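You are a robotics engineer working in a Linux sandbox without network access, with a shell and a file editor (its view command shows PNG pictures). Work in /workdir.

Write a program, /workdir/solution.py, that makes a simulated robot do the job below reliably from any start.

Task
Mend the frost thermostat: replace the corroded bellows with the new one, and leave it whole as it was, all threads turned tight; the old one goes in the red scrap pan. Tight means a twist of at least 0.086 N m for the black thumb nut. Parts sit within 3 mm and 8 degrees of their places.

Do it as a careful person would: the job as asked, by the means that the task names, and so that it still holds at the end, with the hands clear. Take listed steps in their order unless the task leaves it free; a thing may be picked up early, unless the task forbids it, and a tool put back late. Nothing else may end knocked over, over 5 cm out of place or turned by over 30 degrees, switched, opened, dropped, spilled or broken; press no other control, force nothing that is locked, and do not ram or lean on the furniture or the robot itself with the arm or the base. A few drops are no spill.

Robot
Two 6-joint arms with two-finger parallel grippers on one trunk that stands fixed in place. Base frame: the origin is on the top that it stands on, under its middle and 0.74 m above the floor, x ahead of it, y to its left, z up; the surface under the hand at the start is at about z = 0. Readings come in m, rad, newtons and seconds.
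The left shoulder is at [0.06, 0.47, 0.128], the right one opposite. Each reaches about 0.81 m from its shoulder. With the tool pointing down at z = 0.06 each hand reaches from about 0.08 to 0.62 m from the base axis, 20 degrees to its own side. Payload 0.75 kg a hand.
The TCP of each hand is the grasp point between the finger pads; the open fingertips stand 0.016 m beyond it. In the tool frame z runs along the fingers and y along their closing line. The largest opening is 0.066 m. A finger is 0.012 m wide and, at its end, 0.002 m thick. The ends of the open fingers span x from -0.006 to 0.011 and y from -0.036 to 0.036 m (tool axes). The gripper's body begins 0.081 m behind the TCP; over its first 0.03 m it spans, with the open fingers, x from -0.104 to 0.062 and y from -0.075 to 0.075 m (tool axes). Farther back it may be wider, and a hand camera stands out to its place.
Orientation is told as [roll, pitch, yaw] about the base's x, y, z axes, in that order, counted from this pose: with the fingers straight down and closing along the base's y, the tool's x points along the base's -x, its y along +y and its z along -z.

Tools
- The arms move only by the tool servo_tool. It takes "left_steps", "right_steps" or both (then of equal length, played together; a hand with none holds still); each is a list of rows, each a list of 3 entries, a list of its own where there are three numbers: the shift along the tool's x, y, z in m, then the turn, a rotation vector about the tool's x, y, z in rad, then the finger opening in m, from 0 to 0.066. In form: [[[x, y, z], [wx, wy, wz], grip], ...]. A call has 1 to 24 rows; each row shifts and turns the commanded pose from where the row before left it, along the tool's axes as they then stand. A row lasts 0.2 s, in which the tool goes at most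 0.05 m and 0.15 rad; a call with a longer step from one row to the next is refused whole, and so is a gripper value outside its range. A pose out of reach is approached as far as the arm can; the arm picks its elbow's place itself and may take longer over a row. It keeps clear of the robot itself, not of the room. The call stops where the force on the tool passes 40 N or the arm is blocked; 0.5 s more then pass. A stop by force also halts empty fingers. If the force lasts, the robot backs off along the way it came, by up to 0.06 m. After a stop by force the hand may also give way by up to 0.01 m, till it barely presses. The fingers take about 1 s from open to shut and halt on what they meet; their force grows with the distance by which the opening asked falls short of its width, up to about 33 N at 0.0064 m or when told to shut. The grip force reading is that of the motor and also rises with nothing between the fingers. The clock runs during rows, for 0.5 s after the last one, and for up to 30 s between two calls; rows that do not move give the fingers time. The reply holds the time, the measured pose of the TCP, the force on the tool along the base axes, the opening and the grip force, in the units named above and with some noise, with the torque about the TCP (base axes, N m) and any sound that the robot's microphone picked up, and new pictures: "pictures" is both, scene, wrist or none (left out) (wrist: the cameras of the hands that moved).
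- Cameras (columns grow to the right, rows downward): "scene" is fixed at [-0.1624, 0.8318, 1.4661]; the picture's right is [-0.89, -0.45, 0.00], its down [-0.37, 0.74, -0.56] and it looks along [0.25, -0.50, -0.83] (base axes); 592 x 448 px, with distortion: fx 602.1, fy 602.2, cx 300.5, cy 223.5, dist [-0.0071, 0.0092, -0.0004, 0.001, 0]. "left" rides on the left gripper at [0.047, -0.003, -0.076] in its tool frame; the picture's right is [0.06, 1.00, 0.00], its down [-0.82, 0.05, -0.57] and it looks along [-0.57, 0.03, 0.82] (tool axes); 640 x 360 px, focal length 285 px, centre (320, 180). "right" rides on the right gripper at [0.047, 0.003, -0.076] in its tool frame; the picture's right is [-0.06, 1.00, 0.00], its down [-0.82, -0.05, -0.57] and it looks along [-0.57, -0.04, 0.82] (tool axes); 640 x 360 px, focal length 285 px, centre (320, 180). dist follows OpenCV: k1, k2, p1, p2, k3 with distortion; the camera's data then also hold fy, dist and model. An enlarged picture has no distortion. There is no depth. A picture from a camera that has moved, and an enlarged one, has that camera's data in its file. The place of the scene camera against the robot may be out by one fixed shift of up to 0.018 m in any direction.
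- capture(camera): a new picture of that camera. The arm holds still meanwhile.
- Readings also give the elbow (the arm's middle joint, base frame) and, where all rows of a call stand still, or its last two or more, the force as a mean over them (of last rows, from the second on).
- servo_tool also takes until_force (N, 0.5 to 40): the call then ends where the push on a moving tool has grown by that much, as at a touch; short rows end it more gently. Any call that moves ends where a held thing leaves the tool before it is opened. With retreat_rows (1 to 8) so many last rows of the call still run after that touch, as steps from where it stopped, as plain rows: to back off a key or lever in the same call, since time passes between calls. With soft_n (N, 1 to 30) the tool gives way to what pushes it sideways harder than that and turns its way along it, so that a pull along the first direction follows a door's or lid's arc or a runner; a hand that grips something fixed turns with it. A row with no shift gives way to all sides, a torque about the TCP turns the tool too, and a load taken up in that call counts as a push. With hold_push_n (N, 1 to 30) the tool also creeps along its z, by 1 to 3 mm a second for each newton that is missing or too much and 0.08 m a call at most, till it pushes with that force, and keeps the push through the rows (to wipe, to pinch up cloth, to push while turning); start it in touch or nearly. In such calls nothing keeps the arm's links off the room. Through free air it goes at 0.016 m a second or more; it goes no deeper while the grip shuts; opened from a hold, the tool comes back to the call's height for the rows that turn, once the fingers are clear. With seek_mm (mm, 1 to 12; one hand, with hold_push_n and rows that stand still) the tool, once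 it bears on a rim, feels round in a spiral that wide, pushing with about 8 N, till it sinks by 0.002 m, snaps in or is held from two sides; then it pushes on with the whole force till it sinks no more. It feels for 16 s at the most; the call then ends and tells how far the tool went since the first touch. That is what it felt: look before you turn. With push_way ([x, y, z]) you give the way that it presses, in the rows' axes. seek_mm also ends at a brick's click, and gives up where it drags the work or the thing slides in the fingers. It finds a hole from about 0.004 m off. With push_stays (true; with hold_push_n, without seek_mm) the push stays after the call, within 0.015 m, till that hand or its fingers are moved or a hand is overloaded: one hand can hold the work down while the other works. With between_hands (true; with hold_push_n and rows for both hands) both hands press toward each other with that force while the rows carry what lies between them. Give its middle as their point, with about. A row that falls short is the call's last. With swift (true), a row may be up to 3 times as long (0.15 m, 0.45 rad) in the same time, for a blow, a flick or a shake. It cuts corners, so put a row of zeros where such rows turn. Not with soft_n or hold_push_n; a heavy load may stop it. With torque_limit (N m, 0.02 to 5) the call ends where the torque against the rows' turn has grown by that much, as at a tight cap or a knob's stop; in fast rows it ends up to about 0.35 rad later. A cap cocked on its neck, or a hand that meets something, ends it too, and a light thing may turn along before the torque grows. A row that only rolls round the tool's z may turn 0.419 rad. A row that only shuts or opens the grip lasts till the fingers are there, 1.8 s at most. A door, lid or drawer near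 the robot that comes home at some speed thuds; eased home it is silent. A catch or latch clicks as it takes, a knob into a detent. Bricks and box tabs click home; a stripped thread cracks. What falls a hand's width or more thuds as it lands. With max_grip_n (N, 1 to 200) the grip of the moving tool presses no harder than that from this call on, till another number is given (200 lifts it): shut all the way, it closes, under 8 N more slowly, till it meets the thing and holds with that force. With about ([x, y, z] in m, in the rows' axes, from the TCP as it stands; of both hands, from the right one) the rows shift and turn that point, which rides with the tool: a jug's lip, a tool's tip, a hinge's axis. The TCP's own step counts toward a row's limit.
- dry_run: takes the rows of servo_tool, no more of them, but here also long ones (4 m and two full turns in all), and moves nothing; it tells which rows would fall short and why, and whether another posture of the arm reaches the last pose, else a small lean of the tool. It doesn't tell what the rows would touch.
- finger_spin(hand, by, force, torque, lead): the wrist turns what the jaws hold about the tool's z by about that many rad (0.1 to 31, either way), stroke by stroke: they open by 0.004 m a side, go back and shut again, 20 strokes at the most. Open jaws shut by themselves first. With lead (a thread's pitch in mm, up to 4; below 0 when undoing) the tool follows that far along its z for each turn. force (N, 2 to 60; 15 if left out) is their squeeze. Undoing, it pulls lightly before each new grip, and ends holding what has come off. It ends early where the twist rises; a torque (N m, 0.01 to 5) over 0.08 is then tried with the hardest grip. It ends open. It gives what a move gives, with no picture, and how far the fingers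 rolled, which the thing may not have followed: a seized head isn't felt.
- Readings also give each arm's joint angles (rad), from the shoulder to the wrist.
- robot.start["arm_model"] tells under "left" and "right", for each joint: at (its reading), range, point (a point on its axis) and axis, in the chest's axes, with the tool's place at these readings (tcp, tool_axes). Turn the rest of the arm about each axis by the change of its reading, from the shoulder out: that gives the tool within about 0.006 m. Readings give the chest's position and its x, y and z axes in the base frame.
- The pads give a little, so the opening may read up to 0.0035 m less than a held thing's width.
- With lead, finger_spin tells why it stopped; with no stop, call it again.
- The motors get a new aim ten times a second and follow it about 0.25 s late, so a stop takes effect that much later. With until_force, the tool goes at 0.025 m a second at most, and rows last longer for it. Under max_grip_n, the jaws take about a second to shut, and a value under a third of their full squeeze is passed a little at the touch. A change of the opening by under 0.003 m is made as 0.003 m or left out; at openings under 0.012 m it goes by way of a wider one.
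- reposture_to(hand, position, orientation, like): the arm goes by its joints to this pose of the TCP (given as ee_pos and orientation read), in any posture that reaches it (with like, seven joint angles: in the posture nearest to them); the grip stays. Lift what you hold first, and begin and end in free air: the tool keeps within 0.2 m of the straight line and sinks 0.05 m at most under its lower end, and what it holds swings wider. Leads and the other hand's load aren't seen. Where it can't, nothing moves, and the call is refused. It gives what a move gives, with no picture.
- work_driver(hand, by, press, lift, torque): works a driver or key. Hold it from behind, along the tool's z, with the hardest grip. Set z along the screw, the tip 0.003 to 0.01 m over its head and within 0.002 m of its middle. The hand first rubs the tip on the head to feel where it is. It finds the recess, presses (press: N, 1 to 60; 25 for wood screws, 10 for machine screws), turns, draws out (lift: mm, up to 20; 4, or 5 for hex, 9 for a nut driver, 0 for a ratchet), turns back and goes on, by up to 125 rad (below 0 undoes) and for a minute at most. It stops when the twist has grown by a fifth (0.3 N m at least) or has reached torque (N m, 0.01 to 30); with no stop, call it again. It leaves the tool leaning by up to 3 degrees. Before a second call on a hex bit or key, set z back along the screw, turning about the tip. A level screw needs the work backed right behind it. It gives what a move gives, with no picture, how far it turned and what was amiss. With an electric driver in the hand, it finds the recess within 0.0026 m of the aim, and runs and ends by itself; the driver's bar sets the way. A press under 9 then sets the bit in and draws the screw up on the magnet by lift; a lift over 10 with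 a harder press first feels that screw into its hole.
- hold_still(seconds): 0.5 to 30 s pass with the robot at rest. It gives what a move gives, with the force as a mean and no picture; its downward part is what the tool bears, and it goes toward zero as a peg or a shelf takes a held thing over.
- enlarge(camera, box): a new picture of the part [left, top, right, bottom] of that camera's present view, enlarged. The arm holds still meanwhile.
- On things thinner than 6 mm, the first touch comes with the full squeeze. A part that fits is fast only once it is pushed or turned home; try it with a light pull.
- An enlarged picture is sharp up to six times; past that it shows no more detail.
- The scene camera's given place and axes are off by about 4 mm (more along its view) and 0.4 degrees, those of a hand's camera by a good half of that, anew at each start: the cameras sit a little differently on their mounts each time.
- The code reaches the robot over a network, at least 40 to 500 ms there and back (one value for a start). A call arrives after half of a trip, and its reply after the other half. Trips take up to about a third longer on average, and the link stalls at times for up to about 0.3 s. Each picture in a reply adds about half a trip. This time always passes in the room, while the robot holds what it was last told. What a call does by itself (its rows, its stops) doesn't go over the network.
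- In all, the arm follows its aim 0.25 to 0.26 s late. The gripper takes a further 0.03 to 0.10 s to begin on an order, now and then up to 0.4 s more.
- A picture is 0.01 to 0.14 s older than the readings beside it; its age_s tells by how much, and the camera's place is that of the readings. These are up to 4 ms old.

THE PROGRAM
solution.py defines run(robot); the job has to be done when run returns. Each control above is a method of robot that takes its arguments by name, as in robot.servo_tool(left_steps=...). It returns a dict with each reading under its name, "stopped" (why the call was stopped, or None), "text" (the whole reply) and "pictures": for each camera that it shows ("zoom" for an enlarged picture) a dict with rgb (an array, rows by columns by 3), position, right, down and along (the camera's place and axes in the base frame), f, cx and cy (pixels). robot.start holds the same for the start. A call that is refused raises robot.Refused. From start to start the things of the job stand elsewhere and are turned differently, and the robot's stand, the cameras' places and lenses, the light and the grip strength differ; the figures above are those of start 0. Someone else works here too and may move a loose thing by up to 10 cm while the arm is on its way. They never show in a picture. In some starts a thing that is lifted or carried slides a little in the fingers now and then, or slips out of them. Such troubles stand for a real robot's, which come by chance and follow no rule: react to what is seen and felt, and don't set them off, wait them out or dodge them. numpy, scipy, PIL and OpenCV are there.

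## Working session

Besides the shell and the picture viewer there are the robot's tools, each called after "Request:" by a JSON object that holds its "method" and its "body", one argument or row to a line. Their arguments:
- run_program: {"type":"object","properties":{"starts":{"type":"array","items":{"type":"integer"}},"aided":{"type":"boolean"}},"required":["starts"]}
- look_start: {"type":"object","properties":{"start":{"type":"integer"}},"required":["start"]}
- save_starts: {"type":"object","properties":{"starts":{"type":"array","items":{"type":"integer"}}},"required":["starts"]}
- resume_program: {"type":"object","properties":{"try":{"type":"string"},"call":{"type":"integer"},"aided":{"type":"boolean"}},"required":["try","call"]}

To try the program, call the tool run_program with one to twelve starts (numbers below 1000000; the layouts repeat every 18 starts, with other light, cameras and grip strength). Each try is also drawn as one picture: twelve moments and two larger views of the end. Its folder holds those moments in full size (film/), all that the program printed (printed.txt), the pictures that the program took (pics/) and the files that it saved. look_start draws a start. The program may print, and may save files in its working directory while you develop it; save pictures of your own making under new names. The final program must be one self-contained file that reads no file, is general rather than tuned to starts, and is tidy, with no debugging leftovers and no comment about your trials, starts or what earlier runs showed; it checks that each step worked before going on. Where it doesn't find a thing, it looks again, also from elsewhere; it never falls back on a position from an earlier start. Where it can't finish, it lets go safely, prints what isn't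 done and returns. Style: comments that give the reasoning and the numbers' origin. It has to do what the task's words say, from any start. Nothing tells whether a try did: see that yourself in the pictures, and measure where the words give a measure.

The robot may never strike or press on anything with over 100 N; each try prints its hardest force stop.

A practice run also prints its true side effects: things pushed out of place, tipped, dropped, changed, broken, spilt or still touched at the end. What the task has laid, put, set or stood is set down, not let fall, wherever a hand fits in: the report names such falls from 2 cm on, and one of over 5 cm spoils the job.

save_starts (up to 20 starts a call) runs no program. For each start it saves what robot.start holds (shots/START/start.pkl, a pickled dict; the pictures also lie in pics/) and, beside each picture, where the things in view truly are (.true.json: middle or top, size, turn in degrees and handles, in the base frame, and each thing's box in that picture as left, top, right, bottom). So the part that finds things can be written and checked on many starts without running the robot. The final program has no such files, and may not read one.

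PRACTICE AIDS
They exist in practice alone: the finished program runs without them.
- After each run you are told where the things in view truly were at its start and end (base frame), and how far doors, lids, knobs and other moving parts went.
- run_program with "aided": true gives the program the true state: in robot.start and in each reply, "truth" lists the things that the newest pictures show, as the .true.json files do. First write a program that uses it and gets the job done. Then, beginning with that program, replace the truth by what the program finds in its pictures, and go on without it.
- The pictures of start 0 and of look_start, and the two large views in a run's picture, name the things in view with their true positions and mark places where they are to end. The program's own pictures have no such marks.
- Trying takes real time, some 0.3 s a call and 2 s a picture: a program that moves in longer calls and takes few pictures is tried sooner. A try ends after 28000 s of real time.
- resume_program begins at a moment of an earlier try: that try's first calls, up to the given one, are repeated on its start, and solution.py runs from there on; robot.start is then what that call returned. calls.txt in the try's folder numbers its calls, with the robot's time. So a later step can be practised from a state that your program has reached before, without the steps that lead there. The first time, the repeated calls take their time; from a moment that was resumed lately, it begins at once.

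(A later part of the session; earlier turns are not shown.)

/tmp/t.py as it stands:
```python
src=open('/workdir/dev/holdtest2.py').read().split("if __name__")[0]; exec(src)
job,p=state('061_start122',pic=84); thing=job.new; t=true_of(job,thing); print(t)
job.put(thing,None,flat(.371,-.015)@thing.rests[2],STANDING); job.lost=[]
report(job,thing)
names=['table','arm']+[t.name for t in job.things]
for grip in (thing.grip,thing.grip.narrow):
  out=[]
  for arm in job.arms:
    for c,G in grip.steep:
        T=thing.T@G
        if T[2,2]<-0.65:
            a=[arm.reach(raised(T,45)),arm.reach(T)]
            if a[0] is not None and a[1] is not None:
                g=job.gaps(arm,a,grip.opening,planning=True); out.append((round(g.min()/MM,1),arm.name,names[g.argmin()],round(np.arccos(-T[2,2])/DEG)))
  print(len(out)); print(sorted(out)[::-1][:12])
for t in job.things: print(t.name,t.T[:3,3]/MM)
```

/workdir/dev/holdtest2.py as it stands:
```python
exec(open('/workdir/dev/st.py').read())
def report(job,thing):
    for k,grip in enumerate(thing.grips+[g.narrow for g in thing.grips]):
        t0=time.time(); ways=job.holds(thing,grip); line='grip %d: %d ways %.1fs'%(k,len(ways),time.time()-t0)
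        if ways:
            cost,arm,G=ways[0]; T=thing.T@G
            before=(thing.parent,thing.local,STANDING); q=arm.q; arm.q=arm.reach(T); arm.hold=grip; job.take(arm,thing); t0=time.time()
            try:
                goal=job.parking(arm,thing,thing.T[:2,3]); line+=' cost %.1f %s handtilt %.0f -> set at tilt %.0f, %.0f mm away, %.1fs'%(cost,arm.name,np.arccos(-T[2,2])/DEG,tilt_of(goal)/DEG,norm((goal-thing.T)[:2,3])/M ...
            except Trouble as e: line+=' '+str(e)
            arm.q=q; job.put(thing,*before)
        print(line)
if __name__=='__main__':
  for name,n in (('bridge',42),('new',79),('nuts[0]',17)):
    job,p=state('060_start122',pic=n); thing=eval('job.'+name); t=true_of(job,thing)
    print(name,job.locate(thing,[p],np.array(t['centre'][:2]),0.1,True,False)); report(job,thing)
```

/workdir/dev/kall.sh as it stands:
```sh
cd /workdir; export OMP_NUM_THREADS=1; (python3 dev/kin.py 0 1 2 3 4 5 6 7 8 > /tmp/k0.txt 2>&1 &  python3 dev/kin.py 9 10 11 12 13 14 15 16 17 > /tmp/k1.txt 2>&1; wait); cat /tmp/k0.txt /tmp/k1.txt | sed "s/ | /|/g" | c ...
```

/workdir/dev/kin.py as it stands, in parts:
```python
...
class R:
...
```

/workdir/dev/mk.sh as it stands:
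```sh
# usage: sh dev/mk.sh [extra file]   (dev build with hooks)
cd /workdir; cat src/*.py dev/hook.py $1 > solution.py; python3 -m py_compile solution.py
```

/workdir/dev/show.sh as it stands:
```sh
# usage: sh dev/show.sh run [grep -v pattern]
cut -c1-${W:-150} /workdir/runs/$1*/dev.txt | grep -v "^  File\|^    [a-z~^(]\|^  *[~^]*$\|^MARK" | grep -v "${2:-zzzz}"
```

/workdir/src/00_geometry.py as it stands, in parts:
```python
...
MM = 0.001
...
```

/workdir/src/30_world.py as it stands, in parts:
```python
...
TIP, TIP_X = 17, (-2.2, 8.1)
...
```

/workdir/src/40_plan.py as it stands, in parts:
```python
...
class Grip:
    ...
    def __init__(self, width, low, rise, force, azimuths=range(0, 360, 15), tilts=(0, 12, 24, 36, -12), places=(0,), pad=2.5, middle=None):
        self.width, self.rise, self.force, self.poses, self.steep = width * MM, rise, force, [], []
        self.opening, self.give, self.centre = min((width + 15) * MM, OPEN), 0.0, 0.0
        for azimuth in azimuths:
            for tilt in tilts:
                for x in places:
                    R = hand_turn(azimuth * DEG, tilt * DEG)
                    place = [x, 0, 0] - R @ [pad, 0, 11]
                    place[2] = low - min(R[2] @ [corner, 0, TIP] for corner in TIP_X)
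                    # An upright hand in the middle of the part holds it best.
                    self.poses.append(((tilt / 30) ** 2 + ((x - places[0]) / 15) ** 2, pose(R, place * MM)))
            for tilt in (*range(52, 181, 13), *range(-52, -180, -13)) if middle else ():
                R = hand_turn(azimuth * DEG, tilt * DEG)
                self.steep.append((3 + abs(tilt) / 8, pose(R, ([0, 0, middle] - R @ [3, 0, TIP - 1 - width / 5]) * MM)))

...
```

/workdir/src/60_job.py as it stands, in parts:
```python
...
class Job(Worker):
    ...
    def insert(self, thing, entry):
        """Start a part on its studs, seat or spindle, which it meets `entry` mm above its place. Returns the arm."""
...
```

```bash
cd /workdir && export OMP_NUM_THREADS=1 && python3 - <<'E'
import sys; sys.path.insert(0,'/workdir/dev'); from sub import *
sub('40',"R @ [3, 0, TIP - 1 - width / 5]) * MM)))","R @ [3, 0, TIP - 1.5 - width / 5 * abs(R[2, 0])]) * MM)))")
E
python3 /tmp/t.py | head -9; time sh dev/kall.sh
```

```text
{'name': 'new bellows', 'centre': [0.371, -0.015, 0.011], 'size': [0.038, 0.038, 0.021], 'yaw': -159.0, 'tilt': 180, 'foot_top_z': [0.0, 0.021]}
grip 0: 46 ways 0.7s cost 23.5 left handtilt 24 -> set at tilt 116, 184 mm away, 0.3s
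grip 1: 0 ways 0.0s
grip 2: 169 ways 2.1s cost 23.3 right handtilt 37 -> set at tilt 103, 43 mm away, 0.0s
grip 3: 0 ways 0.0s
154
[(np.float64(4.0), 'right', 'table', 11), (np.float64(4.0), 'right', 'table', 11), (np.float64(4.0), 'right', 'table', 11), (np.float64(4.0), 'right', 'table', 11), (np.float64(4.0), 'right', 'table', 11), (np.float64(4.0), 'right', 'table', 11), (np.float64(4.0), 'right', 'table', 11), (np.float64(4.0), 'right', 'table', 11), (np.float64(4.0), 'right', 'table', 11), (np.float64(4.0), 'right', 'table', 11), (np.float64(4.0), 'right', 'table', 11), (np.float64(4.0), 'right', 'table', 11)]
466
[(np.float64(2.5), 'right', 'new bellows', 11), (np.float64(2.5), 'right', 'new bellows', 11), (np.float64(2.5), 'right', 'new bellows', 11), (np.float64(2.5), 'right', 'new bellows', 11), (np.float64(2.5), 'right', 'new bellows', 11), (np.float64(2.5), 'right', 'new bellows', 11), (np.float64(2.5), 'right', 'new bellows', 11), (np.float64(2.5), 'right', 'new bellows', 11), (np.float64(2.5), 'right', 'new bellows', 11), (np.float64(2.5), 'right', 'new bellows', 11), (np.float64(2.5), 'right', 'new bellows', 11), (np.float64(2.5), 'right', 'new bellows', 11)]
0 30s kR(8) x38 t30/24|PkL87|bL(8) x-14 t30/45|PcL150|nL321|PtL75|nR321|PtR75|PbR150|FcR t0|FnL t0|FbR t0|FtL t0|nL321|FtR t0|nR321|FcR t0|FkL t0
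1 21s kL(7) x-26 t30/24|PkR91|bL(7) x-14 t30/45|PcL95|nR321|PtR67|nR321|PtR67|PbR114|FcR t0|FnR t12|FbR t0|FtR t0|nR321|FtR t0|nR321|FcR t0|FkR t0
2 21s kR(11) x36 t45/46|PkL87|bR(10) x36 t45/45|PcR87|nL321|PtL75|nL321|PtL153|PbL162|FcR t12|FnL t0|FbL t0|FtL t0|nL321|FtL t0|nL321|FcL t0|FkL t12
3 26s kR(7) x38 t30/24|PkL90|bR(8) x38 t30/45|PcR91|nL321|PtL75|nR321|PtR54|PbR101|FcR t0|FnL t0|FbR t0|FtL t0|nL321|FtR t0|nR321|FcL t15|FkR t12
4 27s kR(7) x38 t30/24|PkL91|bR(7) x26 t30/45|PcR181|nL321|PtL67|nL321|PtL67|PbL142|FcL t12|FnL t0|FbL t0|FtL t0|nL321|FtL t0|nL321|FcL t0|FkL t0
5 28s kL(7) x-26 t30/24|PkR90|bL(7) x-14 t30/45|PcL91|nL321|PtL81|nR321|PtR60|PbR127|FcR t0|FnL t0|FbR t0|FtL t0|nL321|FtR t0|nR321|FcR t15|FkR t12
6 30s kL(7) x38 t30/24|PkR87|bR(7) x-14 t30/45|PcR129|nR321|PtR75|nL321|PtL54|PbL106|FcL t0|FnR t12|FbL t0|FtR t0|nR321|FtL t0|nL321|FcL t0|FkR t0
7 23s kR(6) x38 t30/24|PkL87|bL(7) x-14 t30/45|PcL180|nR321|PtR91|nR321|PtR54|PbR120|FcR t0|FnR t0|FbR t0|FtR t0|nR321|FtR t0|nR321|FcR t30|FkR t12
8 22s kL(6) x-26 t30/24|PkR90|bL(7) x-14 t30/45|PcL121|nL321|PtL76|nR321|PtR60|PbL134|FcR t12|FnL t12|FbL t12|FtL t0|nL321|FtR t0|nR321|FcL t15|FkR t12
9 29s kL(8) x38 t30/24|PkR87|bL(9) x26 t30/45|PcL121|nR321|PtR75|nL321|PtL76|PbL142|FcL t0|FnR t12|FbR t0|FtR t0|nR321|FtR t0|nR321|FcL t0|FkR t0
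10 57s inf|kR(8) x38 t30/24|kR(9) x38 t30/24|inf|inf|inf|kR(8) x38 t30/24|SLIDE True|kR(8) x38 t30/24|PkL124|bR(10) x38 t30/45|PcR124|nL321|PtL106|nR321|PtR117|PbR195|FcR t0|FnL t12|FbR t0|FtL t0|nL321|FtR t0|nR321|FcR t0|FkL t0|SLIDE True
11 24s kL(7) x-26 t30/24|PkR85|bL(7) x-14 t30/45|PcL87|nR321|PtR67|nR321|PtR54|PbR138|FcR t0|FnL t12|FbR t0|FtR t0|nR321|FtR t0|nR321|FcR t0|FkR t0
12 31s kL(6) x-26 t30/24|PkR108|bL(7) x-14 t30/45|PcL129|nL321|PtL76|nR321|PtR67|PbL151|FcR t0|FnL t12|FbL t0|FtL t0|nL321|FtR t0|nR321|FcL t15|FkR t0
13 24s kR(7) x38 t30/24|PkL90|bR(8) x38 t30/45|PcR135|nR321|PtR67|nR321|PtR64|PbR117|FcR t12|FnL t12|FbR t0|FtR t0|nR321|FtR t0|nR321|FcR t0|FkR t0
14 23s kL(6) x-26 t30/24|PkR87|bL(7) x-14 t30/45|PcL87|nL321|PtL75|nL321|PtL54|PbL120|FcR t12|FnL t12|FbL t12|FtL t0|nL321|FtL t0|nL321|FcL t0|FkL t0
15 32s kL(6) x-26 t30/24|PkR87|bL(7) x-26 t30/30|PcL96|nR321|PtR75|nR321|PtR54|PbR128|FcR t0|FnL t0|FbR t0|FtR t0|nR321|FtR t0|nR321|FcR t0|FkR t0
16 21s kL(7) x-26 t30/24|PkR91|bL(7) x-14 t30/45|PcL120|nR321|PtR75|nR321|PtR60|PbR96|FcR t0|FnL t24|FbR t0|FtR t0|nR321|FtR t0|nR321|FcR t15|FkR t0
17 34s kR(6) x-26 t30/24|PkL114|bR(7) x-26 t30/30|PcR109|nR321|PtR75|nL217|PtL81|PbR142|FcL t0|FnR t12|FbL t0|FtR t0|nR321|FtR t0|nR208|FcR t0|FkL t0Traceback (most recent call last):
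  File "/tmp/t.py", line 16, in <module>
    for t in job.things: print(t.name,t.T[:3,3]/MM)
                         ~~~~~^^^^^^^^^^^^^^^^^^^^^
  File "<string>", line 12, in print
BrokenPipeError: [Errno 32] Broken pipe
Exception ignored on flushing sys.stdout:
BrokenPipeError: [Errno 32] Broken pipe

real	4m36.440s
user	8m14.741s
sys	0m2.871s
```

```bash
cd /workdir && cat dev/r1.py; sh dev/mk.sh dev/r1.py; cat dev/brief.sh
```

```text
def extra(job):
    job.robot.capture(camera="scene"); tl(job)
# usage: sh dev/brief.sh run [more grep -v]
W=${W:-150} sh /workdir/dev/show.sh $1 "^  p[0-9]*.* 0\.[789][0-9] \|^  p[0-9]*.* 1\.00 \|hover\|come_down\|shut\|stroke [1-5]\|dial\|lower\|^$\|${2:-zzzz}"
```

Request:
{"method": "run_program", "body": {
  "starts": [200,202,204,205],
  "aided": true
}}

```text
start 200: the program ran to its end; ended at 816 s after 384 calls; force stops 0; side effects: none; picture: runs/062_start200/film.png
truly, at the start (base frame, m): thermostat wall plate middle [0.369, 0.053, 0.025], turned -54.0 degrees; new bellows middle [0.159, 0.23, 0.015], turned -121.0 degrees; vented cover middle [0.369, 0.053, 0.034], turned -54.0 degrees; temperature knob middle [0.374, 0.046, 0.067], turned -54.0 degrees; red scrap pan top [0.29, -0.22, 0.004], turned -90.0 degrees; scrap pan middle [0.29, -0.22, 0.015], turned -90.0 degrees; spares tray middle [0.159, 0.23, 0.012], turned -121.0 degrees; leaflet middle [0.595, 0.099, 0.133], turned -102.0 degrees
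truly, at the end (base frame, m): thermostat wall plate middle [0.371, 0.033, 0.025], turned -52.0 degrees; new bellows middle [0.159, 0.23, 0.015], turned -121.0 degrees; switch bridge middle [0.376, 0.027, 0.051], turned -52.0 degrees; black thumb nut middle [0.406, 0.125, 0.005], turned -50.0 degrees; black thumb nut middle [0.4, -0.003, 0.049], turned 173.0 degrees; vented cover middle [0.291, 0.141, 0.024], turned -146.0 degrees; temperature knob middle [0.293, 0.009, 0.01], turned 35.0 degrees; corroded bellows middle [0.376, 0.026, 0.022], turned -52.0 degrees; red scrap pan top [0.29, -0.22, 0.004], turned -90.0 degrees; scrap pan middle [0.29, -0.22, 0.015], turned -90.0 degrees; spares tray middle [0.159, 0.23, 0.012], turned -121.0 degrees
EXC <run_path>.Trouble: there is no room to turn the thumb nut

start 202: the program ran to its end; ended at 1458 s after 689 calls; force stops 0; side effects: none; picture: runs/062_start202/film.png
truly, at the start (base frame, m): thermostat wall plate middle [0.346, 0.098, 0.025], turned -144.0 degrees; new bellows middle [0.152, 0.178, 0.015], turned -85.0 degrees; vented cover middle [0.346, 0.098, 0.034], turned -144.0 degrees; temperature knob middle [0.339, 0.093, 0.067], turned -144.0 degrees; scrap pan middle [0.28, -0.08, 0.015], turned 122.0 degrees; leaflet middle [0.573, 0.102, 0.133], turned -80.0 degrees; spares tray middle [0.152, 0.178, 0.012], turned -85.0 degrees
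truly, at the end (base frame, m): thermostat wall plate middle [0.341, 0.1, 0.025], turned -146.0 degrees; new bellows middle [0.334, 0.096, 0.022], turned -111.0 degrees; vented cover middle [0.341, 0.1, 0.034], turned -146.0 degrees; temperature knob middle [0.334, 0.096, 0.067], turned -146.0 degrees; corroded bellows middle [0.278, -0.078, 0.015], turned -90.0 degrees; red scrap pan top [0.28, -0.08, 0.004], turned 122.0 degrees; spares tray middle [0.152, 0.178, 0.012], turned -85.0 degrees; scrap pan middle [0.28, -0.08, 0.015], turned 122.0 degrees

start 204: the program ran to its end; ended at 1322 s after 668 calls; force stops 0; side effects: none; picture: runs/062_start204/film.png
truly, at the start (base frame, m): thermostat wall plate middle [0.177, -0.027, 0.025], turned 50.0 degrees; new bellows middle [0.116, -0.241, 0.015], turned 99.0 degrees; vented cover middle [0.177, -0.027, 0.034], turned 50.0 degrees; temperature knob middle [0.182, -0.021, 0.067], turned 50.0 degrees; red scrap pan top [0.06, 0.27, 0.004], turned 90.0 degrees; spares tray middle [0.116, -0.241, 0.012], turned 99.0 degrees; scrap pan middle [0.06, 0.27, 0.015], turned 90.0 degrees
truly, at the end (base frame, m): thermostat wall plate middle [0.176, -0.027, 0.025], turned 53.0 degrees; new bellows middle [0.181, -0.021, 0.022], turned 61.0 degrees; switch bridge middle [0.181, -0.021, 0.05], turned 53.0 degrees; vented cover middle [0.176, -0.027, 0.034], turned 53.0 degrees; temperature knob middle [0.18, -0.021, 0.067], turned 52.0 degrees; corroded bellows middle [0.06, 0.271, 0.015], turned 31.0 degrees; red scrap pan top [0.06, 0.27, 0.004], turned 90.0 degrees; spares tray middle [0.116, -0.241, 0.012], turned 99.0 degrees; scrap pan middle [0.06, 0.27, 0.015], turned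 90.0 degrees

start 205: the program ran to its end; ended at 1374 s after 744 calls; force stops 0; side effects: none; picture: runs/062_start205/film.png
truly, at the start (base frame, m): thermostat wall plate middle [0.341, -0.087, 0.025], turned -46.0 degrees; new bellows middle [0.198, 0.044, 0.015], turned -96.0 degrees; vented cover middle [0.341, -0.087, 0.034], turned -46.0 degrees; temperature knob middle [0.346, -0.092, 0.067], turned -46.0 degrees; red scrap pan top [0.17, -0.135, 0.004], turned 146.0 degrees; leaflet middle [0.559, 0.028, 0.133], turned -85.0 degrees; spares tray middle [0.198, 0.044, 0.012], turned -96.0 degrees; scrap pan middle [0.17, -0.135, 0.015], turned 146.0 degrees
truly, at the end (base frame, m): thermostat wall plate middle [0.34, -0.088, 0.025], turned -47.0 degrees; new bellows middle [0.345, -0.094, 0.022], turned -84.0 degrees; switch bridge middle [0.345, -0.094, 0.05], turned -47.0 degrees; black thumb nut middle [0.319, -0.066, 0.046], turned -79.0 degrees; black thumb nut middle [0.371, -0.121, 0.046], turned -93.0 degrees; vented cover middle [0.34, -0.088, 0.034], turned -47.0 degrees; temperature knob middle [0.345, -0.094, 0.067], turned -43.0 degrees; corroded bellows middle [0.17, -0.133, 0.015], turned -63.0 degrees; red scrap pan top [0.17, -0.135, 0.004], turned 145.0 degrees; scrap pan middle [0.17, -0.135, 0.015], turned 145.0 degrees; spares tray middle [0.198, 0.044, 0.012], turned -96.0 degrees
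```

```bash
cd /workdir; for s in 200; do echo == $s; W=220 sh dev/brief.sh 062_start$s | tail -50; done
```

```text
== 200
STEP 0 find the things real 0
     rank thermostat 1.14 0.92 b0.18 t0 369,47,0 | 1.09 0.91 b0.15 t0 351,70,-0 | 1.09 0.90 b0.14 t0 327,46,-0 30
     rank thermostat 1.14 0.92 b0.18 t0 369,50,0 | 1.09 0.90 b0.14 t0 329,50,-0 | 1.08 0.92 b0.12 t0 352,84,0 8
     rank spares tray 0.99 0.82 b0.14 t0 163,232,-0 | 0.99 0.82 b0.14 t0 163,232,-0 | 0.95 0.82 b0.09 t0 146,201,-0 36
     rank spares tray 0.99 0.82 b0.14 t0 161,229,-0 | 0.99 0.82 b0.14 t0 161,229,-0 | 0.95 0.82 b0.09 t0 149,206,-0 8
     rank scrap pan 1.00 0.81 b0.12 t0 290,-237,-0 | 1.00 0.81 b0.12 t0 290,-237,-0 | 0.97 0.78 b0.14 t0 290,-225,0 52
     rank scrap pan 1.00 0.81 b0.12 t0 290,-233,-0 | 1.00 0.81 b0.12 t0 290,-233,-0 | 0.94 0.76 b0.14 t0 289,-221,0 8
STEP 1 see them from close by real 30
     rank new bellows 1.12 0.88 b0.20 t0 162,228,5 5
     rank new bellows 1.12 0.88 b0.20 t0 162,229,6 1
     rank new bellows 1.51 0.96 b0.20 t0 162,228,5 1
STEP 2 take off the knob real 88
   [46] servo_tool None | heard: pop
   pull 6 -0.4,0.9,-8.8 -1.2,2.0,16.3 3.9 0.03 0.06
STEP 3 take off the cover real 287
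   pull 6 6.9,5.0,-13.2 3.5,-1.7,15.6 0.06 0.06 0.00
   [84] servo_tool None | heard: pop
   pull 10 -2.9,-6.1,-16.3 1.5,-1.6,20.1 5.1 0.06 0.00
STEP 4 undo one nut real 470
   stroke 0.12 1.7,-0.4,21.1 0.13,0.14,-0.04 -0.0,-0.0,20.2 0.0138 strayed -1.3,-4.2 0.18
   stroke 6.51 5.8,-7.7,14.2 0.10,0.15,-0.03 -0.6,0.3,20.5 0.0138 strayed -4.4,3.7 0.33
   lift 0.47 0.89 11.1
STEP 5 undo the other nut real 733
   stroke 0.12 11.8,-13.6,23.5 0.14,0.16,-0.05 0.8,-0.4,16.8 0.0139 strayed -5.6,5.8 0.41
  p49 c233 l thermo FAIL 0.23 n=296 d=-0.0,0.0,0.0 0.0 e 1,-0,-0 1
  p51 c245 l thermo FAIL 0.23 n=243 d=0.0,0.0,0.0 0.0 e 0,3,-0 -1
  p53 c257 l thermo FAIL 0.23 n=265 d=0.0,0.0,0.0 0.0 e 1,1,-0 -1
  p55 c269 l thermo FAIL 0.23 n=263 d=-0.0,0.0,0.0 0.0 e 2,4,-0 1
   TROUBLE no hand can get at the thumb nut
   TROUBLE there is no room to turn the thumb nut
  p63 c297 r pan FAIL 0.42 n=245 d=-0.0,0.0,0.0 0.0 e -3,-4,-0 -91
  p63 c297 r pan FAIL 0.43 n=243 d=-0.0,0.0,0.0 0.0 e -3,-4,-0 -91
     rank scrap pan 1.08 0.92 b0.14 t0 292,-213,0 | 1.08 0.93 b0.14 t0 292,-217,0 | 0.58 0.44 b0.12 t0 291,-226,0 21
     rank scrap pan 1.08 0.92 b0.14 t0 294,-215,0 | 1.08 0.92 b0.14 t0 294,-217,0 | 0.58 0.43 b0.13 t0 301,-221,-0 8
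     rank scrap pan 1.28 0.95 b0.14 t0 295,-217,0 | 1.25 0.95 b0.13 t0 298,-219,-0 | 0.62 0.39 b0.10 t0 291,-203,-0 6
   TROUBLE there is no room to turn the thumb nut
   TROUBLE there is no room to turn the thumb nut
   TROUBLE there is no room to turn the thumb nut
   TROUBLE there is no room to turn the thumb nut
   TROUBLE there is no room to turn the thumb nut
   TROUBLE there is no room to turn the thumb nut
Traceback (most recent call last):
<run_path>.Trouble: there is no room to turn the thumb nut
END calls 384 pictures 100 real 1078
```

```bash
cd /workdir && for s in 202 204 205; do echo == $s; grep -E "TROUBLE|STEP|END|placed|press|stroke -?0|heard" runs/062_start$s/dev.txt | cut -c1-150 | grep -v "STEP [01] " | awk '{print}' | grep -E "TROUBLE|END|placed|heard|STEP" | cut -c1-110; done
```

```text
== 202
STEP 2 take off the knob real 96
   [49] servo_tool None | heard: pop
STEP 3 take off the cover real 258
   [83] servo_tool None | heard: pop
STEP 4 undo one nut real 439
STEP 5 undo the other nut real 707
STEP 6 take off the bridge real 1017
STEP 7 put the old bellows in the pan real 1048
STEP 8 clear the plate real 1082
STEP 9 seat the new bellows real 1082
   placed 0.98 0.34,0.21,0.41 0.1,-0.8,120.3
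STEP 10 put the bridge back real 1121
   placed 0.98 0.11,-0.23,-0.68 -0.06,0.18,-0.03
STEP 11 screw on one nut real 1156
STEP 12 screw on the other nut real 1408
STEP 13 put the cover back real 1744
   [646] servo_tool None | heard: snap
   press 26 0.04 4.3,-4.2,24.6 heard: snap
STEP 14 put the knob back real 1825
   [684] servo_tool None | heard: snap
   press 21 -2.6 3.6,-8.0,23.1 heard: snap
STEP 15 leave the thermostat where it stood real 1926
END calls 689 pictures 152 real 1930
== 204
STEP 2 take off the knob real 83
   [45] servo_tool None | heard: pop
STEP 3 take off the cover real 247
   [78] servo_tool None | heard: pop
STEP 4 undo one nut real 419
STEP 5 undo the other nut real 669
STEP 6 take off the bridge real 927
STEP 7 put the old bellows in the pan real 957
STEP 8 clear the plate real 1001
STEP 9 seat the new bellows real 1001
   placed 0.97 0.63,-0.11,-0.73 -0.1,-0.2,-89.9
STEP 10 put the bridge back real 1047
   placed 0.89 -0.15,-0.27,-0.99 0.32,0.05,0.15
STEP 11 screw on one nut real 1093
STEP 12 screw on the other nut real 1329
STEP 13 put the cover back real 1637
   [633] servo_tool None | heard: snap
   press 21 0.42 -1.4,10.8,22.1 heard: snap
STEP 14 put the knob back real 1706
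   [663] servo_tool None | heard: snap
   press 21 -1.4 -0.1,2.2,21.7 heard: snap
STEP 15 leave the thermostat where it stood real 1782
END calls 668 pictures 152 real 1786
== 205
STEP 2 take off the knob real 84
   [48] servo_tool None | heard: pop
STEP 3 take off the cover real 245
   [82] servo_tool None | heard: pop
STEP 4 undo one nut real 428
STEP 5 undo the other nut real 669
STEP 6 take off the bridge real 917
STEP 7 put the old bellows in the pan real 949
STEP 8 clear the plate real 983
STEP 9 seat the new bellows real 983
   TROUBLE the new bellows is not where it was
   placed 0.97 0.25,0.76,0.64 0.6,0.1,60.1
STEP 10 put the bridge back real 1041
   placed 0.96 -0.27,0.60,-0.67 -0.51,-0.30,-0.17
STEP 11 screw on one nut real 1075
   TROUBLE the thermostat is not where it was
   TROUBLE the thermostat is not where it was
STEP 12 screw on the other nut real 1349
STEP 13 put the cover back real 1658
   [697] servo_tool None | heard: snap
   press 11 0.95 6.5,7.6,18.9 heard: snap
STEP 14 put the knob back real 1724
   [729] servo_tool None | heard: snap
   press 26 -2.1 1.8,4.8,25.9 heard: snap
STEP 15 leave the thermostat where it stood real 1794
END calls 744 pictures 170 real 1825
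```

```bash
cd /workdir && sed -n '/STEP 4/,/no room/p' runs/062_start200/dev.txt | cut -c1-170; cat runs/062_start200/printed.txt | head
```

```text
STEP 4 undo one nut real 470
  p24 c101 l thermo 0.95 n=394 d=-1.6,-1.1,-0.9 0.3 e 3,-2,-0 0
   hover 2.7,1.7,2.2 0.75,-0.21,0.35 -0.1,-0.7,-1.0,0.4,0.9,-0.4
  p25 c104 l thermo 0.96 n=304 d=-0.7,-0.1,0.0 0.3 e 3,-2,-0 0
   hover -3.9,-1.2,-2.6 -0.46,-0.35,-0.21 -0.11,-0.73,-0.51,0.24,0.19,-0.07
   shut thumb nut 0.0138
  p26 c113 l thermo 0.94 n=469 d=-0.0,0.2,-0.2 0.2 e 3,-2,-0 0
   stroke 0.12 1.7,-0.4,21.1 0.13,0.14,-0.04 -0.0,-0.0,20.2 0.0138 strayed -1.3,-4.2 0.18
  p27 c117 l thermo 0.93 n=342 d=-0.7,-0.7,0.1 0.1 e 3,-2,-0 -1
   shut thumb nut 0.0141
  p28 c125 l thermo 0.93 n=253 d=-0.8,0.5,-0.0 0.2 e 4,-1,-0 -0
   stroke 1.01 6.5,-7.8,19.5 0.24,0.18,-0.03 0.9,0.2,20.4 0.0139 strayed -2.4,-3.6 0.17
  p29 c129 l thermo 0.88 n=343 d=-0.8,-0.1,0.0 0.0 e 3,-2,-0 -0
   shut thumb nut 0.0138
  p30 c135 l thermo 0.94 n=256 d=0.4,-0.2,-0.0 0.1 e 3,-2,-0 -1
   stroke 1.89 3.6,-5.5,14.9 0.01,0.16,-0.03 0.1,0.1,19.5 0.0138 strayed -3.0,-2.2 -0.06
  p31 c139 l thermo 0.89 n=335 d=-1.5,0.2,-0.1 0.1 e 3,-2,-0 -0
   shut thumb nut 0.0139
  p32 c145 l thermo 0.93 n=250 d=0.1,0.3,-0.0 0.1 e 3,-2,-0 -1
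   stroke 2.76 -4.4,5.0,10.1 -0.28,-0.22,-0.06 0.0,-0.0,19.0 0.0138 strayed -3.7,-1.6 -0.09
  p33 c149 l thermo 0.90 n=335 d=-0.6,-0.1,-0.0 0.1 e 3,-2,-0 -1
   shut thumb nut 0.0138
  p34 c156 l thermo 0.93 n=252 d=-0.2,0.4,0.0 0.0 e 2,-1,-0 -1
   stroke 3.63 -6.5,6.7,8.4 -0.32,-0.18,-0.05 -0.1,-0.2,19.5 0.0138 strayed -3.8,-1.1 0.02
  p35 c160 l thermo 0.90 n=336 d=-0.7,-0.1,-0.1 0.1 e 3,-2,-0 0
   shut thumb nut 0.0138
  p36 c168 l thermo 0.92 n=256 d=0.1,0.6,0.0 0.0 e 2,-1,-0 0
   stroke 4.51 -0.3,-0.8,12.5 0.01,0.19,0.00 -0.7,-0.2,20.0 0.0138 strayed -4.1,-0.2 -0.02
  p37 c172 l thermo 0.91 n=346 d=-1.0,0.1,-0.2 0.1 e 3,-2,-0 0
   shut thumb nut 0.0138
  p38 c180 l thermo 0.93 n=255 d=-0.5,-0.1,-0.0 0.2 e 3,-1,-0 -0
   stroke 5.38 -7.4,9.4,10.4 -0.25,-0.10,-0.03 -0.3,-0.3,19.3 0.0138 strayed -4.0,0.8 -0.18
  p39 c184 l thermo 0.93 n=340 d=1.1,1.5,-0.1 0.5 e 2,-2,-0 -1
   shut thumb nut 0.0139
  p40 c192 l thermo 0.98 n=291 d=-0.9,0.7,0.2 0.4 e 3,-2,-0 -0
   stroke 5.61 3.0,-1.8,7.8 -0.45,-0.22,-0.06 0.7,-0.3,20.1 0.0139 strayed -3.1,1.2 0.44
  p41 c196 l thermo 0.88 n=272 d=-2.2,-0.1,0.2 0.3 e 3,-2,-0 -0
   shut thumb nut 0.0138
  p42 c204 l thermo 0.89 n=211 d=-0.7,-0.4,-0.2 0.3 e 2,-1,-0 -0
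   stroke 6.51 5.8,-7.7,14.2 0.10,0.15,-0.03 -0.6,0.3,20.5 0.0138 strayed -4.4,3.7 0.33
   lift 0.47 0.89 11.1
  p44 c212 l nut 0.88 n=25 d=0.1,0.0,-0.0 0.0 e 3,-2,1 -23
  p44 c212 l thermo 0.78 n=90 d=-2.0,-0.8,0.0 0.2 e 3,-3,-0 0
     lower -> 2.4,2.0,0.1 0.22,-0.29,-0.08 F 2.2,-1.1,13.3
  p45 c216 l thermo 0.91 n=122 d=-0.3,0.1,0.1 0.1 e 3,-3,0 0
  p45 c216 l nut 0.96 n=38 d=-0.2,-0.4,-0.0 0.0 e 3,-3,-0 -22
MARK 5 call 216 t 490.5
STEP 5 undo the other nut real 733
  p46 c218 l thermo 0.96 n=242 d=-0.5,-0.5,0.1 0.3 e 3,-2,-0 0
   hover -0.1,1.3,-0.1 -0.27,-0.43,-0.18 -0.2,-1.9,1.2,0.1,-1.2,-0.4
  p47 c221 l thermo 0.90 n=304 d=0.5,-0.2,0.2 0.2 e 3,-2,-0 0
   hover -2.0,-1.0,5.0 -0.18,0.41,0.41 -0.1,-1.8,0.2,0.5,0.1,-0.1
   shut thumb nut 0.0139
  p48 c229 l thermo 0.91 n=214 d=0.4,0.6,0.0 0.4 e 3,-2,-0 -0
   stroke 0.12 11.8,-13.6,23.5 0.14,0.16,-0.05 0.8,-0.4,16.8 0.0139 strayed -5.6,5.8 0.41
  p49 c233 l thermo FAIL 0.23 n=296 d=-0.0,0.0,0.0 0.0 e 1,-0,-0 1
  p49 c233 l thermo 0.92 n=304 d=3.4,0.3,0.0 0.9 e 3,-2,-0 -0
   shut thumb nut 0.0138
  p50 c241 l thermo 0.95 n=189 d=2.4,-1.7,-0.1 0.7 e 3,-2,-0 -1
   stroke 1.01 11.8,-16.4,17.5 0.18,0.13,-0.07 -1.6,-0.1,21.2 0.0138 strayed -3.3,3.5 0.61
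  p51 c245 l thermo FAIL 0.23 n=243 d=0.0,0.0,0.0 0.0 e 0,3,-0 -1
  p51 c245 l thermo 0.97 n=267 d=4.8,-0.0,0.4 0.7 e 3,-0,-0 -0
   shut thumb nut 0.0138
  p52 c253 l thermo 0.89 n=186 d=2.7,-2.5,-0.1 0.4 e 3,-1,-0 -1
   stroke 1.88 3.7,-4.0,11.9 0.14,-0.06,-0.08 -1.7,-0.1,15.6 0.0138 strayed 0.2,-1.9 0.36
  p53 c257 l thermo FAIL 0.23 n=265 d=0.0,0.0,0.0 0.0 e 1,1,-0 -1
  p53 c257 l thermo 0.93 n=284 d=3.8,0.7,-0.1 0.2 e 3,-1,-0 -1
   shut thumb nut 0.0138
  p54 c265 l thermo 0.90 n=179 d=1.2,-1.8,-0.1 0.6 e 3,-1,-0 -0
   stroke 2.76 -13.0,17.3,3.5 -0.34,-0.26,-0.06 -1.9,-0.3,22.5 0.0138 strayed 2.7,-7.8 0.58
  p55 c269 l thermo FAIL 0.23 n=263 d=-0.0,0.0,0.0 0.0 e 2,4,-0 1
  p55 c269 l thermo 0.95 n=249 d=4.4,-1.6,0.2 1.6 e 3,-1,-0 -1
   shut thumb nut 0.0138
  p56 c277 l thermo 0.89 n=180 d=2.0,-2.5,-0.1 2.3 e 2,-2,-0 -1
   stroke 3.63 -11.2,14.7,5.5 -0.23,-0.17,-0.05 -2.5,-0.1,17.5 0.0138 strayed 2.5,-14.5 2.2
   TROUBLE no hand can get at the thumb nut
   TROUBLE there is no room to turn the thumb nut
EXC <run_path>.Trouble: there is no room to turn the thumb nut
```

```bash
cd /workdir && sed -n '/STEP 9/,/STEP 10/p;/STEP 11/,/STEP 12/p' runs/062_start205/dev.txt | cut -c1-170
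```

```text
STEP 9 seat the new bellows real 983
  p76 c355 r thermo 0.81 n=48 d=-0.4,-1.7,-0.4 0.2 e 2,2,0 0
  p76 c355 r bellow FAIL 0.09 n=96 d=0.0,0.0,0.0 0.0 e 18,25,-0 97
  p76 c355 r bellow FAIL 0.09 n=96 d=0.0,0.0,0.0 0.0 e 18,25,-0 97
   TROUBLE the new bellows is not where it was
     rank new bellows 1.07 0.87 b0.16 t0 182,20,5 | 1.03 0.89 b0.14 t180 182,21,28 | 0.90 0.88 b0.02 t162 185,18,29 167
     rank new bellows 1.07 0.87 b0.16 t0 182,20,6 | 1.03 0.89 b0.14 t180 182,20,30 | 0.92 0.89 b0.02 t167 181,23,31 8
     rank new bellows 1.28 0.94 b0.16 t0 181,20,5 | 1.09 0.95 b0.14 t180 182,20,30 | 0.77 0.73 b0.02 t42 186,28,7 5
  p78 c358 r bellow 0.94 n=141 d=0.1,-0.1,-0.4 0.0 e 1,1,1 97
  p79 c360 r bellow 0.98 n=100 d=-0.3,0.5,1.2 0.2 e 1,1,1 97
   hover -0.9,-1.9,5.9 0.39,0.04,0.09 0.2,-2.0,0.0,0.5,0.5,-0.1
  p80 c362 r bellow 0.98 n=101 d=0.1,-0.2,0.3 0.1 e 1,1,1 97
   hover -0.5,-0.2,4.3 0.50,0.01,0.06 0.2,-2.0,0.1,0.5,0.4,-0.2
   shut new bellows 0.0367
  p81 c369 r bellow 0.96 n=106 d=-0.1,-0.0,-0.6 0.2 e 1,-1,1 97
  p82 c371 r bellow 0.95 n=102 d=-0.0,0.1,-0.5 0.1 e 3,1,1 99
  p82 c371 r thermo 0.91 n=174 d=0.5,-0.7,0.2 0.1 e 2,2,0 0
  p83 c373 r bellow 0.95 n=103 d=0.0,0.1,-0.2 0.1 e 2,1,-0 99
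  p83 c373 r thermo 0.91 n=98 d=-0.1,-0.2,0.0 0.1 e 1,2,0 0
      come_down -1.3,-0.4,-1.6 -0.15,0.28,-0.02
      come_down -0.62,0.72,0.00 0.23,0.00,-0.01
      come_down 0.3,-1.8,1.2 -0.37,0.22,-0.04
      come_down 0.53,-0.38,-0.00 0.03,0.06,-0.14
  p84 c379 r bellow 0.95 n=102 d=0.0,0.0,0.1 0.1 e 2,2,-0 99
  p84 c379 r thermo 0.87 n=164 d=-0.2,0.1,-0.1 0.2 e 2,2,0 0
   insert 0.8,0.3,4.0 0.36,-0.46,0.04 F 0.4,3.3,8.2
   seated -0.66 2.4,3.7,16.1
  p85 c383 r thermo 0.87 n=272 d=-0.0,1.5,0.3 0.3 e 2,1,0 0
   placed 0.97 0.25,0.76,0.64 0.6,0.1,60.1
MARK 10 call 383 t 738.1
STEP 10 put the bridge back real 1041
STEP 11 screw on one nut real 1075
  p92 c410 r thermo 0.92 n=147 d=-0.2,0.3,0.3 0.2 e 2,2,0 1
  p92 c410 r nut 0.96 n=36 d=0.6,0.1,-0.3 0.0 e 2,1,-0 113
   hover -1.7,-1.2,-3.0 -0.32,0.38,0.14 0.2,-1.7,0.3,1.0,0.2,-0.9
   shut thumb nut 0.0139
  p93 c417 r nut 0.88 n=26 d=-0.1,-0.0,-0.3 0.2 e 2,1,-0 113
  p93 c417 r thermo 0.66 n=54 d=-0.0,-0.1,0.1 0.0 e 2,1,0 1
  p94 c419 r nut 0.88 n=26 d=0.2,0.0,-0.3 0.2 e 2,1,-1 113
  p94 c419 r thermo 0.99 n=268 d=-0.4,-0.2,-0.3 0.2 e 2,2,0 1
  p95 c423 r nut 0.87 n=23 d=0.1,0.0,-0.2 0.1 e 2,2,-1 113
  p95 c423 r thermo 0.99 n=318 d=0.1,-0.1,-0.1 0.1 e 2,2,0 1
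      come_down -0.9,-1.2,-2.5 -0.33,0.34,-0.14
      come_down -1.9,-0.9,-0.5 -0.04,0.02,0.06
      come_down 0.1,-0.4,3.8 -0.01,-0.07,0.15
      come_down 0.5,0.4,-1.6 0.20,-0.09,-0.12
  p96 c429 r nut 0.67 n=26 d=-0.6,-0.0,-0.2 0.3 e 2,1,2 113
  p96 c429 r thermo 0.97 n=342 d=-0.0,-0.9,-0.1 0.5 e 2,1,0 0
   insert 2.7,0.7,8.2 0.01,-0.22,-0.35 F 6.4,7.2,16.9
      come_down -0.7,-1.0,2.4 0.19,-0.05,-0.14
      come_down -0.34,-0.26,0.24 -0.20,0.20,0.06
  p97 c434 r nut 0.89 n=26 d=0.1,0.0,-0.4 0.1 e 1,1,-0 112
  p97 c434 r thermo FAIL 0.38 n=281 d=0.0,0.0,0.0 0.0 e -0,-1,0 -1
  p97 c434 r thermo 0.84 n=269 d=-0.3,2.9,-0.1 1.6 e 1,1,0 1
   insert -0.4,-0.2,4.9 0.2,-0.9,-1.5 F 0.3,-0.2,6.4
  p98 c437 r thermo 0.89 n=244 d=0.2,-0.1,0.1 0.1 e 1,1,0 1
   stroke 5.65 1.4,3.4,14.4 -0.32,0.16,0.08 0.3,-0.1,21.3 0.0139 strayed -2.1,-2.9 0.00
  p99 c441 r thermo FAIL 0.50 n=434 d=0.0,-0.0,-0.0 0.0 e 1,1,0 1
  p99 c441 r thermo 0.65 n=429 d=0.5,0.2,0.7 1.1 e 2,1,0 -0
   shut thumb nut 0.0139
  p100 c449 r thermo 0.89 n=239 d=1.2,-0.8,-0.1 0.3 e 2,2,0 1
   stroke 4.78 1.7,3.9,13.5 -0.37,0.19,0.10 1.1,-0.1,18.5 0.0139 strayed -1.2,-2.9 0.29
  p101 c453 r thermo 0.61 n=434 d=0.4,0.3,0.4 0.5 e 1,0,0 -1
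   shut thumb nut 0.0139
  p102 c457 r thermo 0.91 n=234 d=-0.3,1.1,-0.1 0.3 e 2,1,0 1
   stroke 3.90 -7.0,-10.3,6.9 0.28,-0.19,0.04 -0.3,-0.4,20.0 0.0139 strayed -0.6,-4.4 0.28
  p103 c461 r thermo 0.63 n=428 d=-0.1,0.0,0.1 0.5 e 2,1,0 0
   shut thumb nut 0.0139
  p104 c467 r thermo 0.90 n=245 d=-0.9,-0.1,-0.1 0.1 e 1,2,0 -0
   stroke 3.02 -3.4,-4.3,11.1 -0.10,0.19,0.06 -0.0,-0.3,19.9 0.0139 strayed -0.3,-3.6 -0.11
  p105 c471 r thermo FAIL 0.59 n=419 d=-0.0,-0.0,0.0 0.0 e 2,1,0 1
  p105 c471 r thermo FAIL 0.59 n=418 d=-0.0,-0.0,0.0 0.0 e 2,1,0 1
   TROUBLE the thermostat is not where it was
     rank thermostat 0.72 0.58 b0.10 t0 341,-86,0 | 0.26 0.18 b0.06 t0 341,-85,-0 3
     rank thermostat 0.73 0.59 b0.10 t0 341,-86,0 | 0.26 0.18 b0.06 t0 341,-85,-0 2
     rank thermostat 0.85 0.54 b0.10 t0 341,-86,0 1
     rank thermostat 0.98 0.79 b0.14 t0 348,-98,0 | 0.36 0.20 b0.12 t0 348,-97,0 3
     rank thermostat 0.98 0.79 b0.14 t0 348,-98,0 | 0.36 0.20 b0.12 t0 348,-97,0 2
     rank thermostat 1.00 0.70 b0.14 t0 347,-98,0 1
  p109 c478 r thermo 0.68 n=1058 d=-0.1,1.1,0.1 0.2 e 3,2,0 1
  p110 c480 r thermo 0.87 n=346 d=-0.2,-0.8,-0.2 0.1 e 2,1,0 1
   hover -4.0,-2.4,-2.8 -0.47,0.66,-0.16 0.3,-1.9,-0.1,0.7,0.5,-0.3
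  p111 c483 r thermo 0.76 n=459 d=-0.0,-0.1,0.3 0.5 e 2,1,0 1
   hover 2.1,0.6,1.1 0.11,-0.45,-0.54 0.2,-1.8,-0.5,0.4,0.4,-0.2
   shut thumb nut 0.0139
  p112 c493 r thermo 0.87 n=236 d=0.0,0.3,-0.3 0.4 e 2,1,0 1
   stroke 2.14 -5.3,-8.2,6.6 0.15,-0.17,0.05 -0.2,-0.0,20.8 0.0139 strayed 4.5,-15.1 0.41
  p113 c497 r thermo FAIL 0.56 n=407 d=0.0,-0.0,-0.0 0.0 e 3,0,0 1
  p113 c497 r thermo FAIL 0.55 n=413 d=0.0,-0.0,-0.0 0.0 e 3,0,0 1
   TROUBLE the thermostat is not where it was
     rank thermostat 0.72 0.60 b0.10 t0 345,-98,0 | 0.24 0.16 b0.06 t0 347,-96,-0 3
     rank thermostat 0.74 0.62 b0.10 t0 345,-97,-0 | 0.25 0.17 b0.06 t0 347,-96,-0 2
     rank thermostat 0.77 0.58 b0.10 t0 345,-98,-0 1
     rank thermostat 1.07 0.87 b0.15 t0 354,-110,0 | 0.49 0.31 b0.13 t0 365,-119,0 3
     rank thermostat 1.07 0.87 b0.15 t0 354,-110,0 | 0.49 0.32 b0.13 t0 366,-120,0 2
     rank thermostat 1.02 0.70 b0.15 t0 353,-111,0 1
  p117 c504 r thermo 0.70 n=1074 d=-0.1,1.2,0.3 0.2 e 2,1,0 1
  p118 c506 r thermo 0.87 n=354 d=-0.5,-0.4,-0.4 0.1 e 1,0,0 1
   hover -3.9,-3.5,-2.8 -0.24,0.59,-0.11 0.2,-2.0,0.3,0.6,0.2,-0.4
  p119 c509 r thermo 0.82 n=445 d=0.2,-0.3,0.2 0.5 e 1,-0,0 1
   hover 0.6,0.9,1.4 0.02,-0.23,-0.19 0.4,-1.7,-0.3,0.4,0.7,-0.5
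   shut thumb nut 0.0139
  p120 c516 r thermo 0.99 n=251 d=0.3,-0.2,0.0 0.5 e 1,-0,0 1
   stroke 1.26 -1.3,-1.3,7.7 0.03,-0.02,0.00 -0.0,0.0,20.6 0.0139 strayed 10.2,-28.5 0.46
  p121 c520 r thermo 0.61 n=419 d=0.1,-0.5,0.3 0.3 e 1,0,0 1
   shut thumb nut 0.0139
  p122 c526 r thermo 0.98 n=246 d=-0.7,0.5,-0.2 0.3 e 1,1,0 1
   stroke 0.38 0.9,1.6,10.2 -0.09,-0.02,0.06 -0.2,0.4,20.3 0.0139 strayed 9.6,-29.3 0.32
  p123 c530 r thermo 0.83 n=432 d=-0.8,0.5,-0.8 0.1 e 1,-0,0 1
   shut thumb nut 0.0139
  p124 c537 r thermo 0.86 n=235 d=-0.3,0.2,-0.2 0.7 e 1,0,0 1
   stroke 0.28 -0.5,0.7,18.1 -0.10,0.03,0.04 0.2,0.1,20.2 0.0139 strayed 9.5,-27.9 -0.71
  p125 c540 r thermo 0.89 n=231 d=0.2,-0.4,-0.1 0.6 e 1,-0,0 2
   stroke 0.17 2.1,2.4,20.1 -0.21,0.16,0.08 0.1,-0.5,20.2 0.0139 strayed 9.8,-27.2 0.58
  p126 c543 r thermo 0.93 n=333 d=-0.1,-0.1,-0.5 0.5 e 1,-0,0 1
   stroke 0.06 1.6,2.6,17.4 -0.11,0.12,0.11 0.2,-0.4,20.5 0.0139 strayed 9.4,-27.9 -0.47
   [545] servo_tool stopped in row 6 (right hand): the torque grew by the amount asked; the commanded pose is now the measured one | stopped in row 6 (right hand): the to
  p127 c546 r thermo 0.93 n=369 d=0.1,0.0,-0.4 0.1 e 2,-0,0 1
   stroke 0.04 3.7,5.4,3.3 -0.32,0.14,-0.05 -0.0,-0.2,20.8 0.0139 strayed 9.7,-27.7 -0.01
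   [548] servo_tool stopped in row 3 (right hand): the torque grew by the amount asked; the commanded pose is now the measured one | stopped in row 3 (right hand): the to
  p128 c549 r thermo 0.95 n=381 d=-0.0,-0.4,-0.2 0.1 e 2,0,0 1
   stroke 0.04 3.6,3.8,3.0 -0.34,0.13,-0.12 -0.2,-0.2,21.0 0.0139 strayed 10.2,-27.6 -0.05
  p129 c552 r thermo 0.98 n=381 d=-1.1,-0.0,-0.0 0.5 e 2,-0,0 1
MARK 12 call 552 t 1034.2
STEP 12 screw on the other nut real 1349
```

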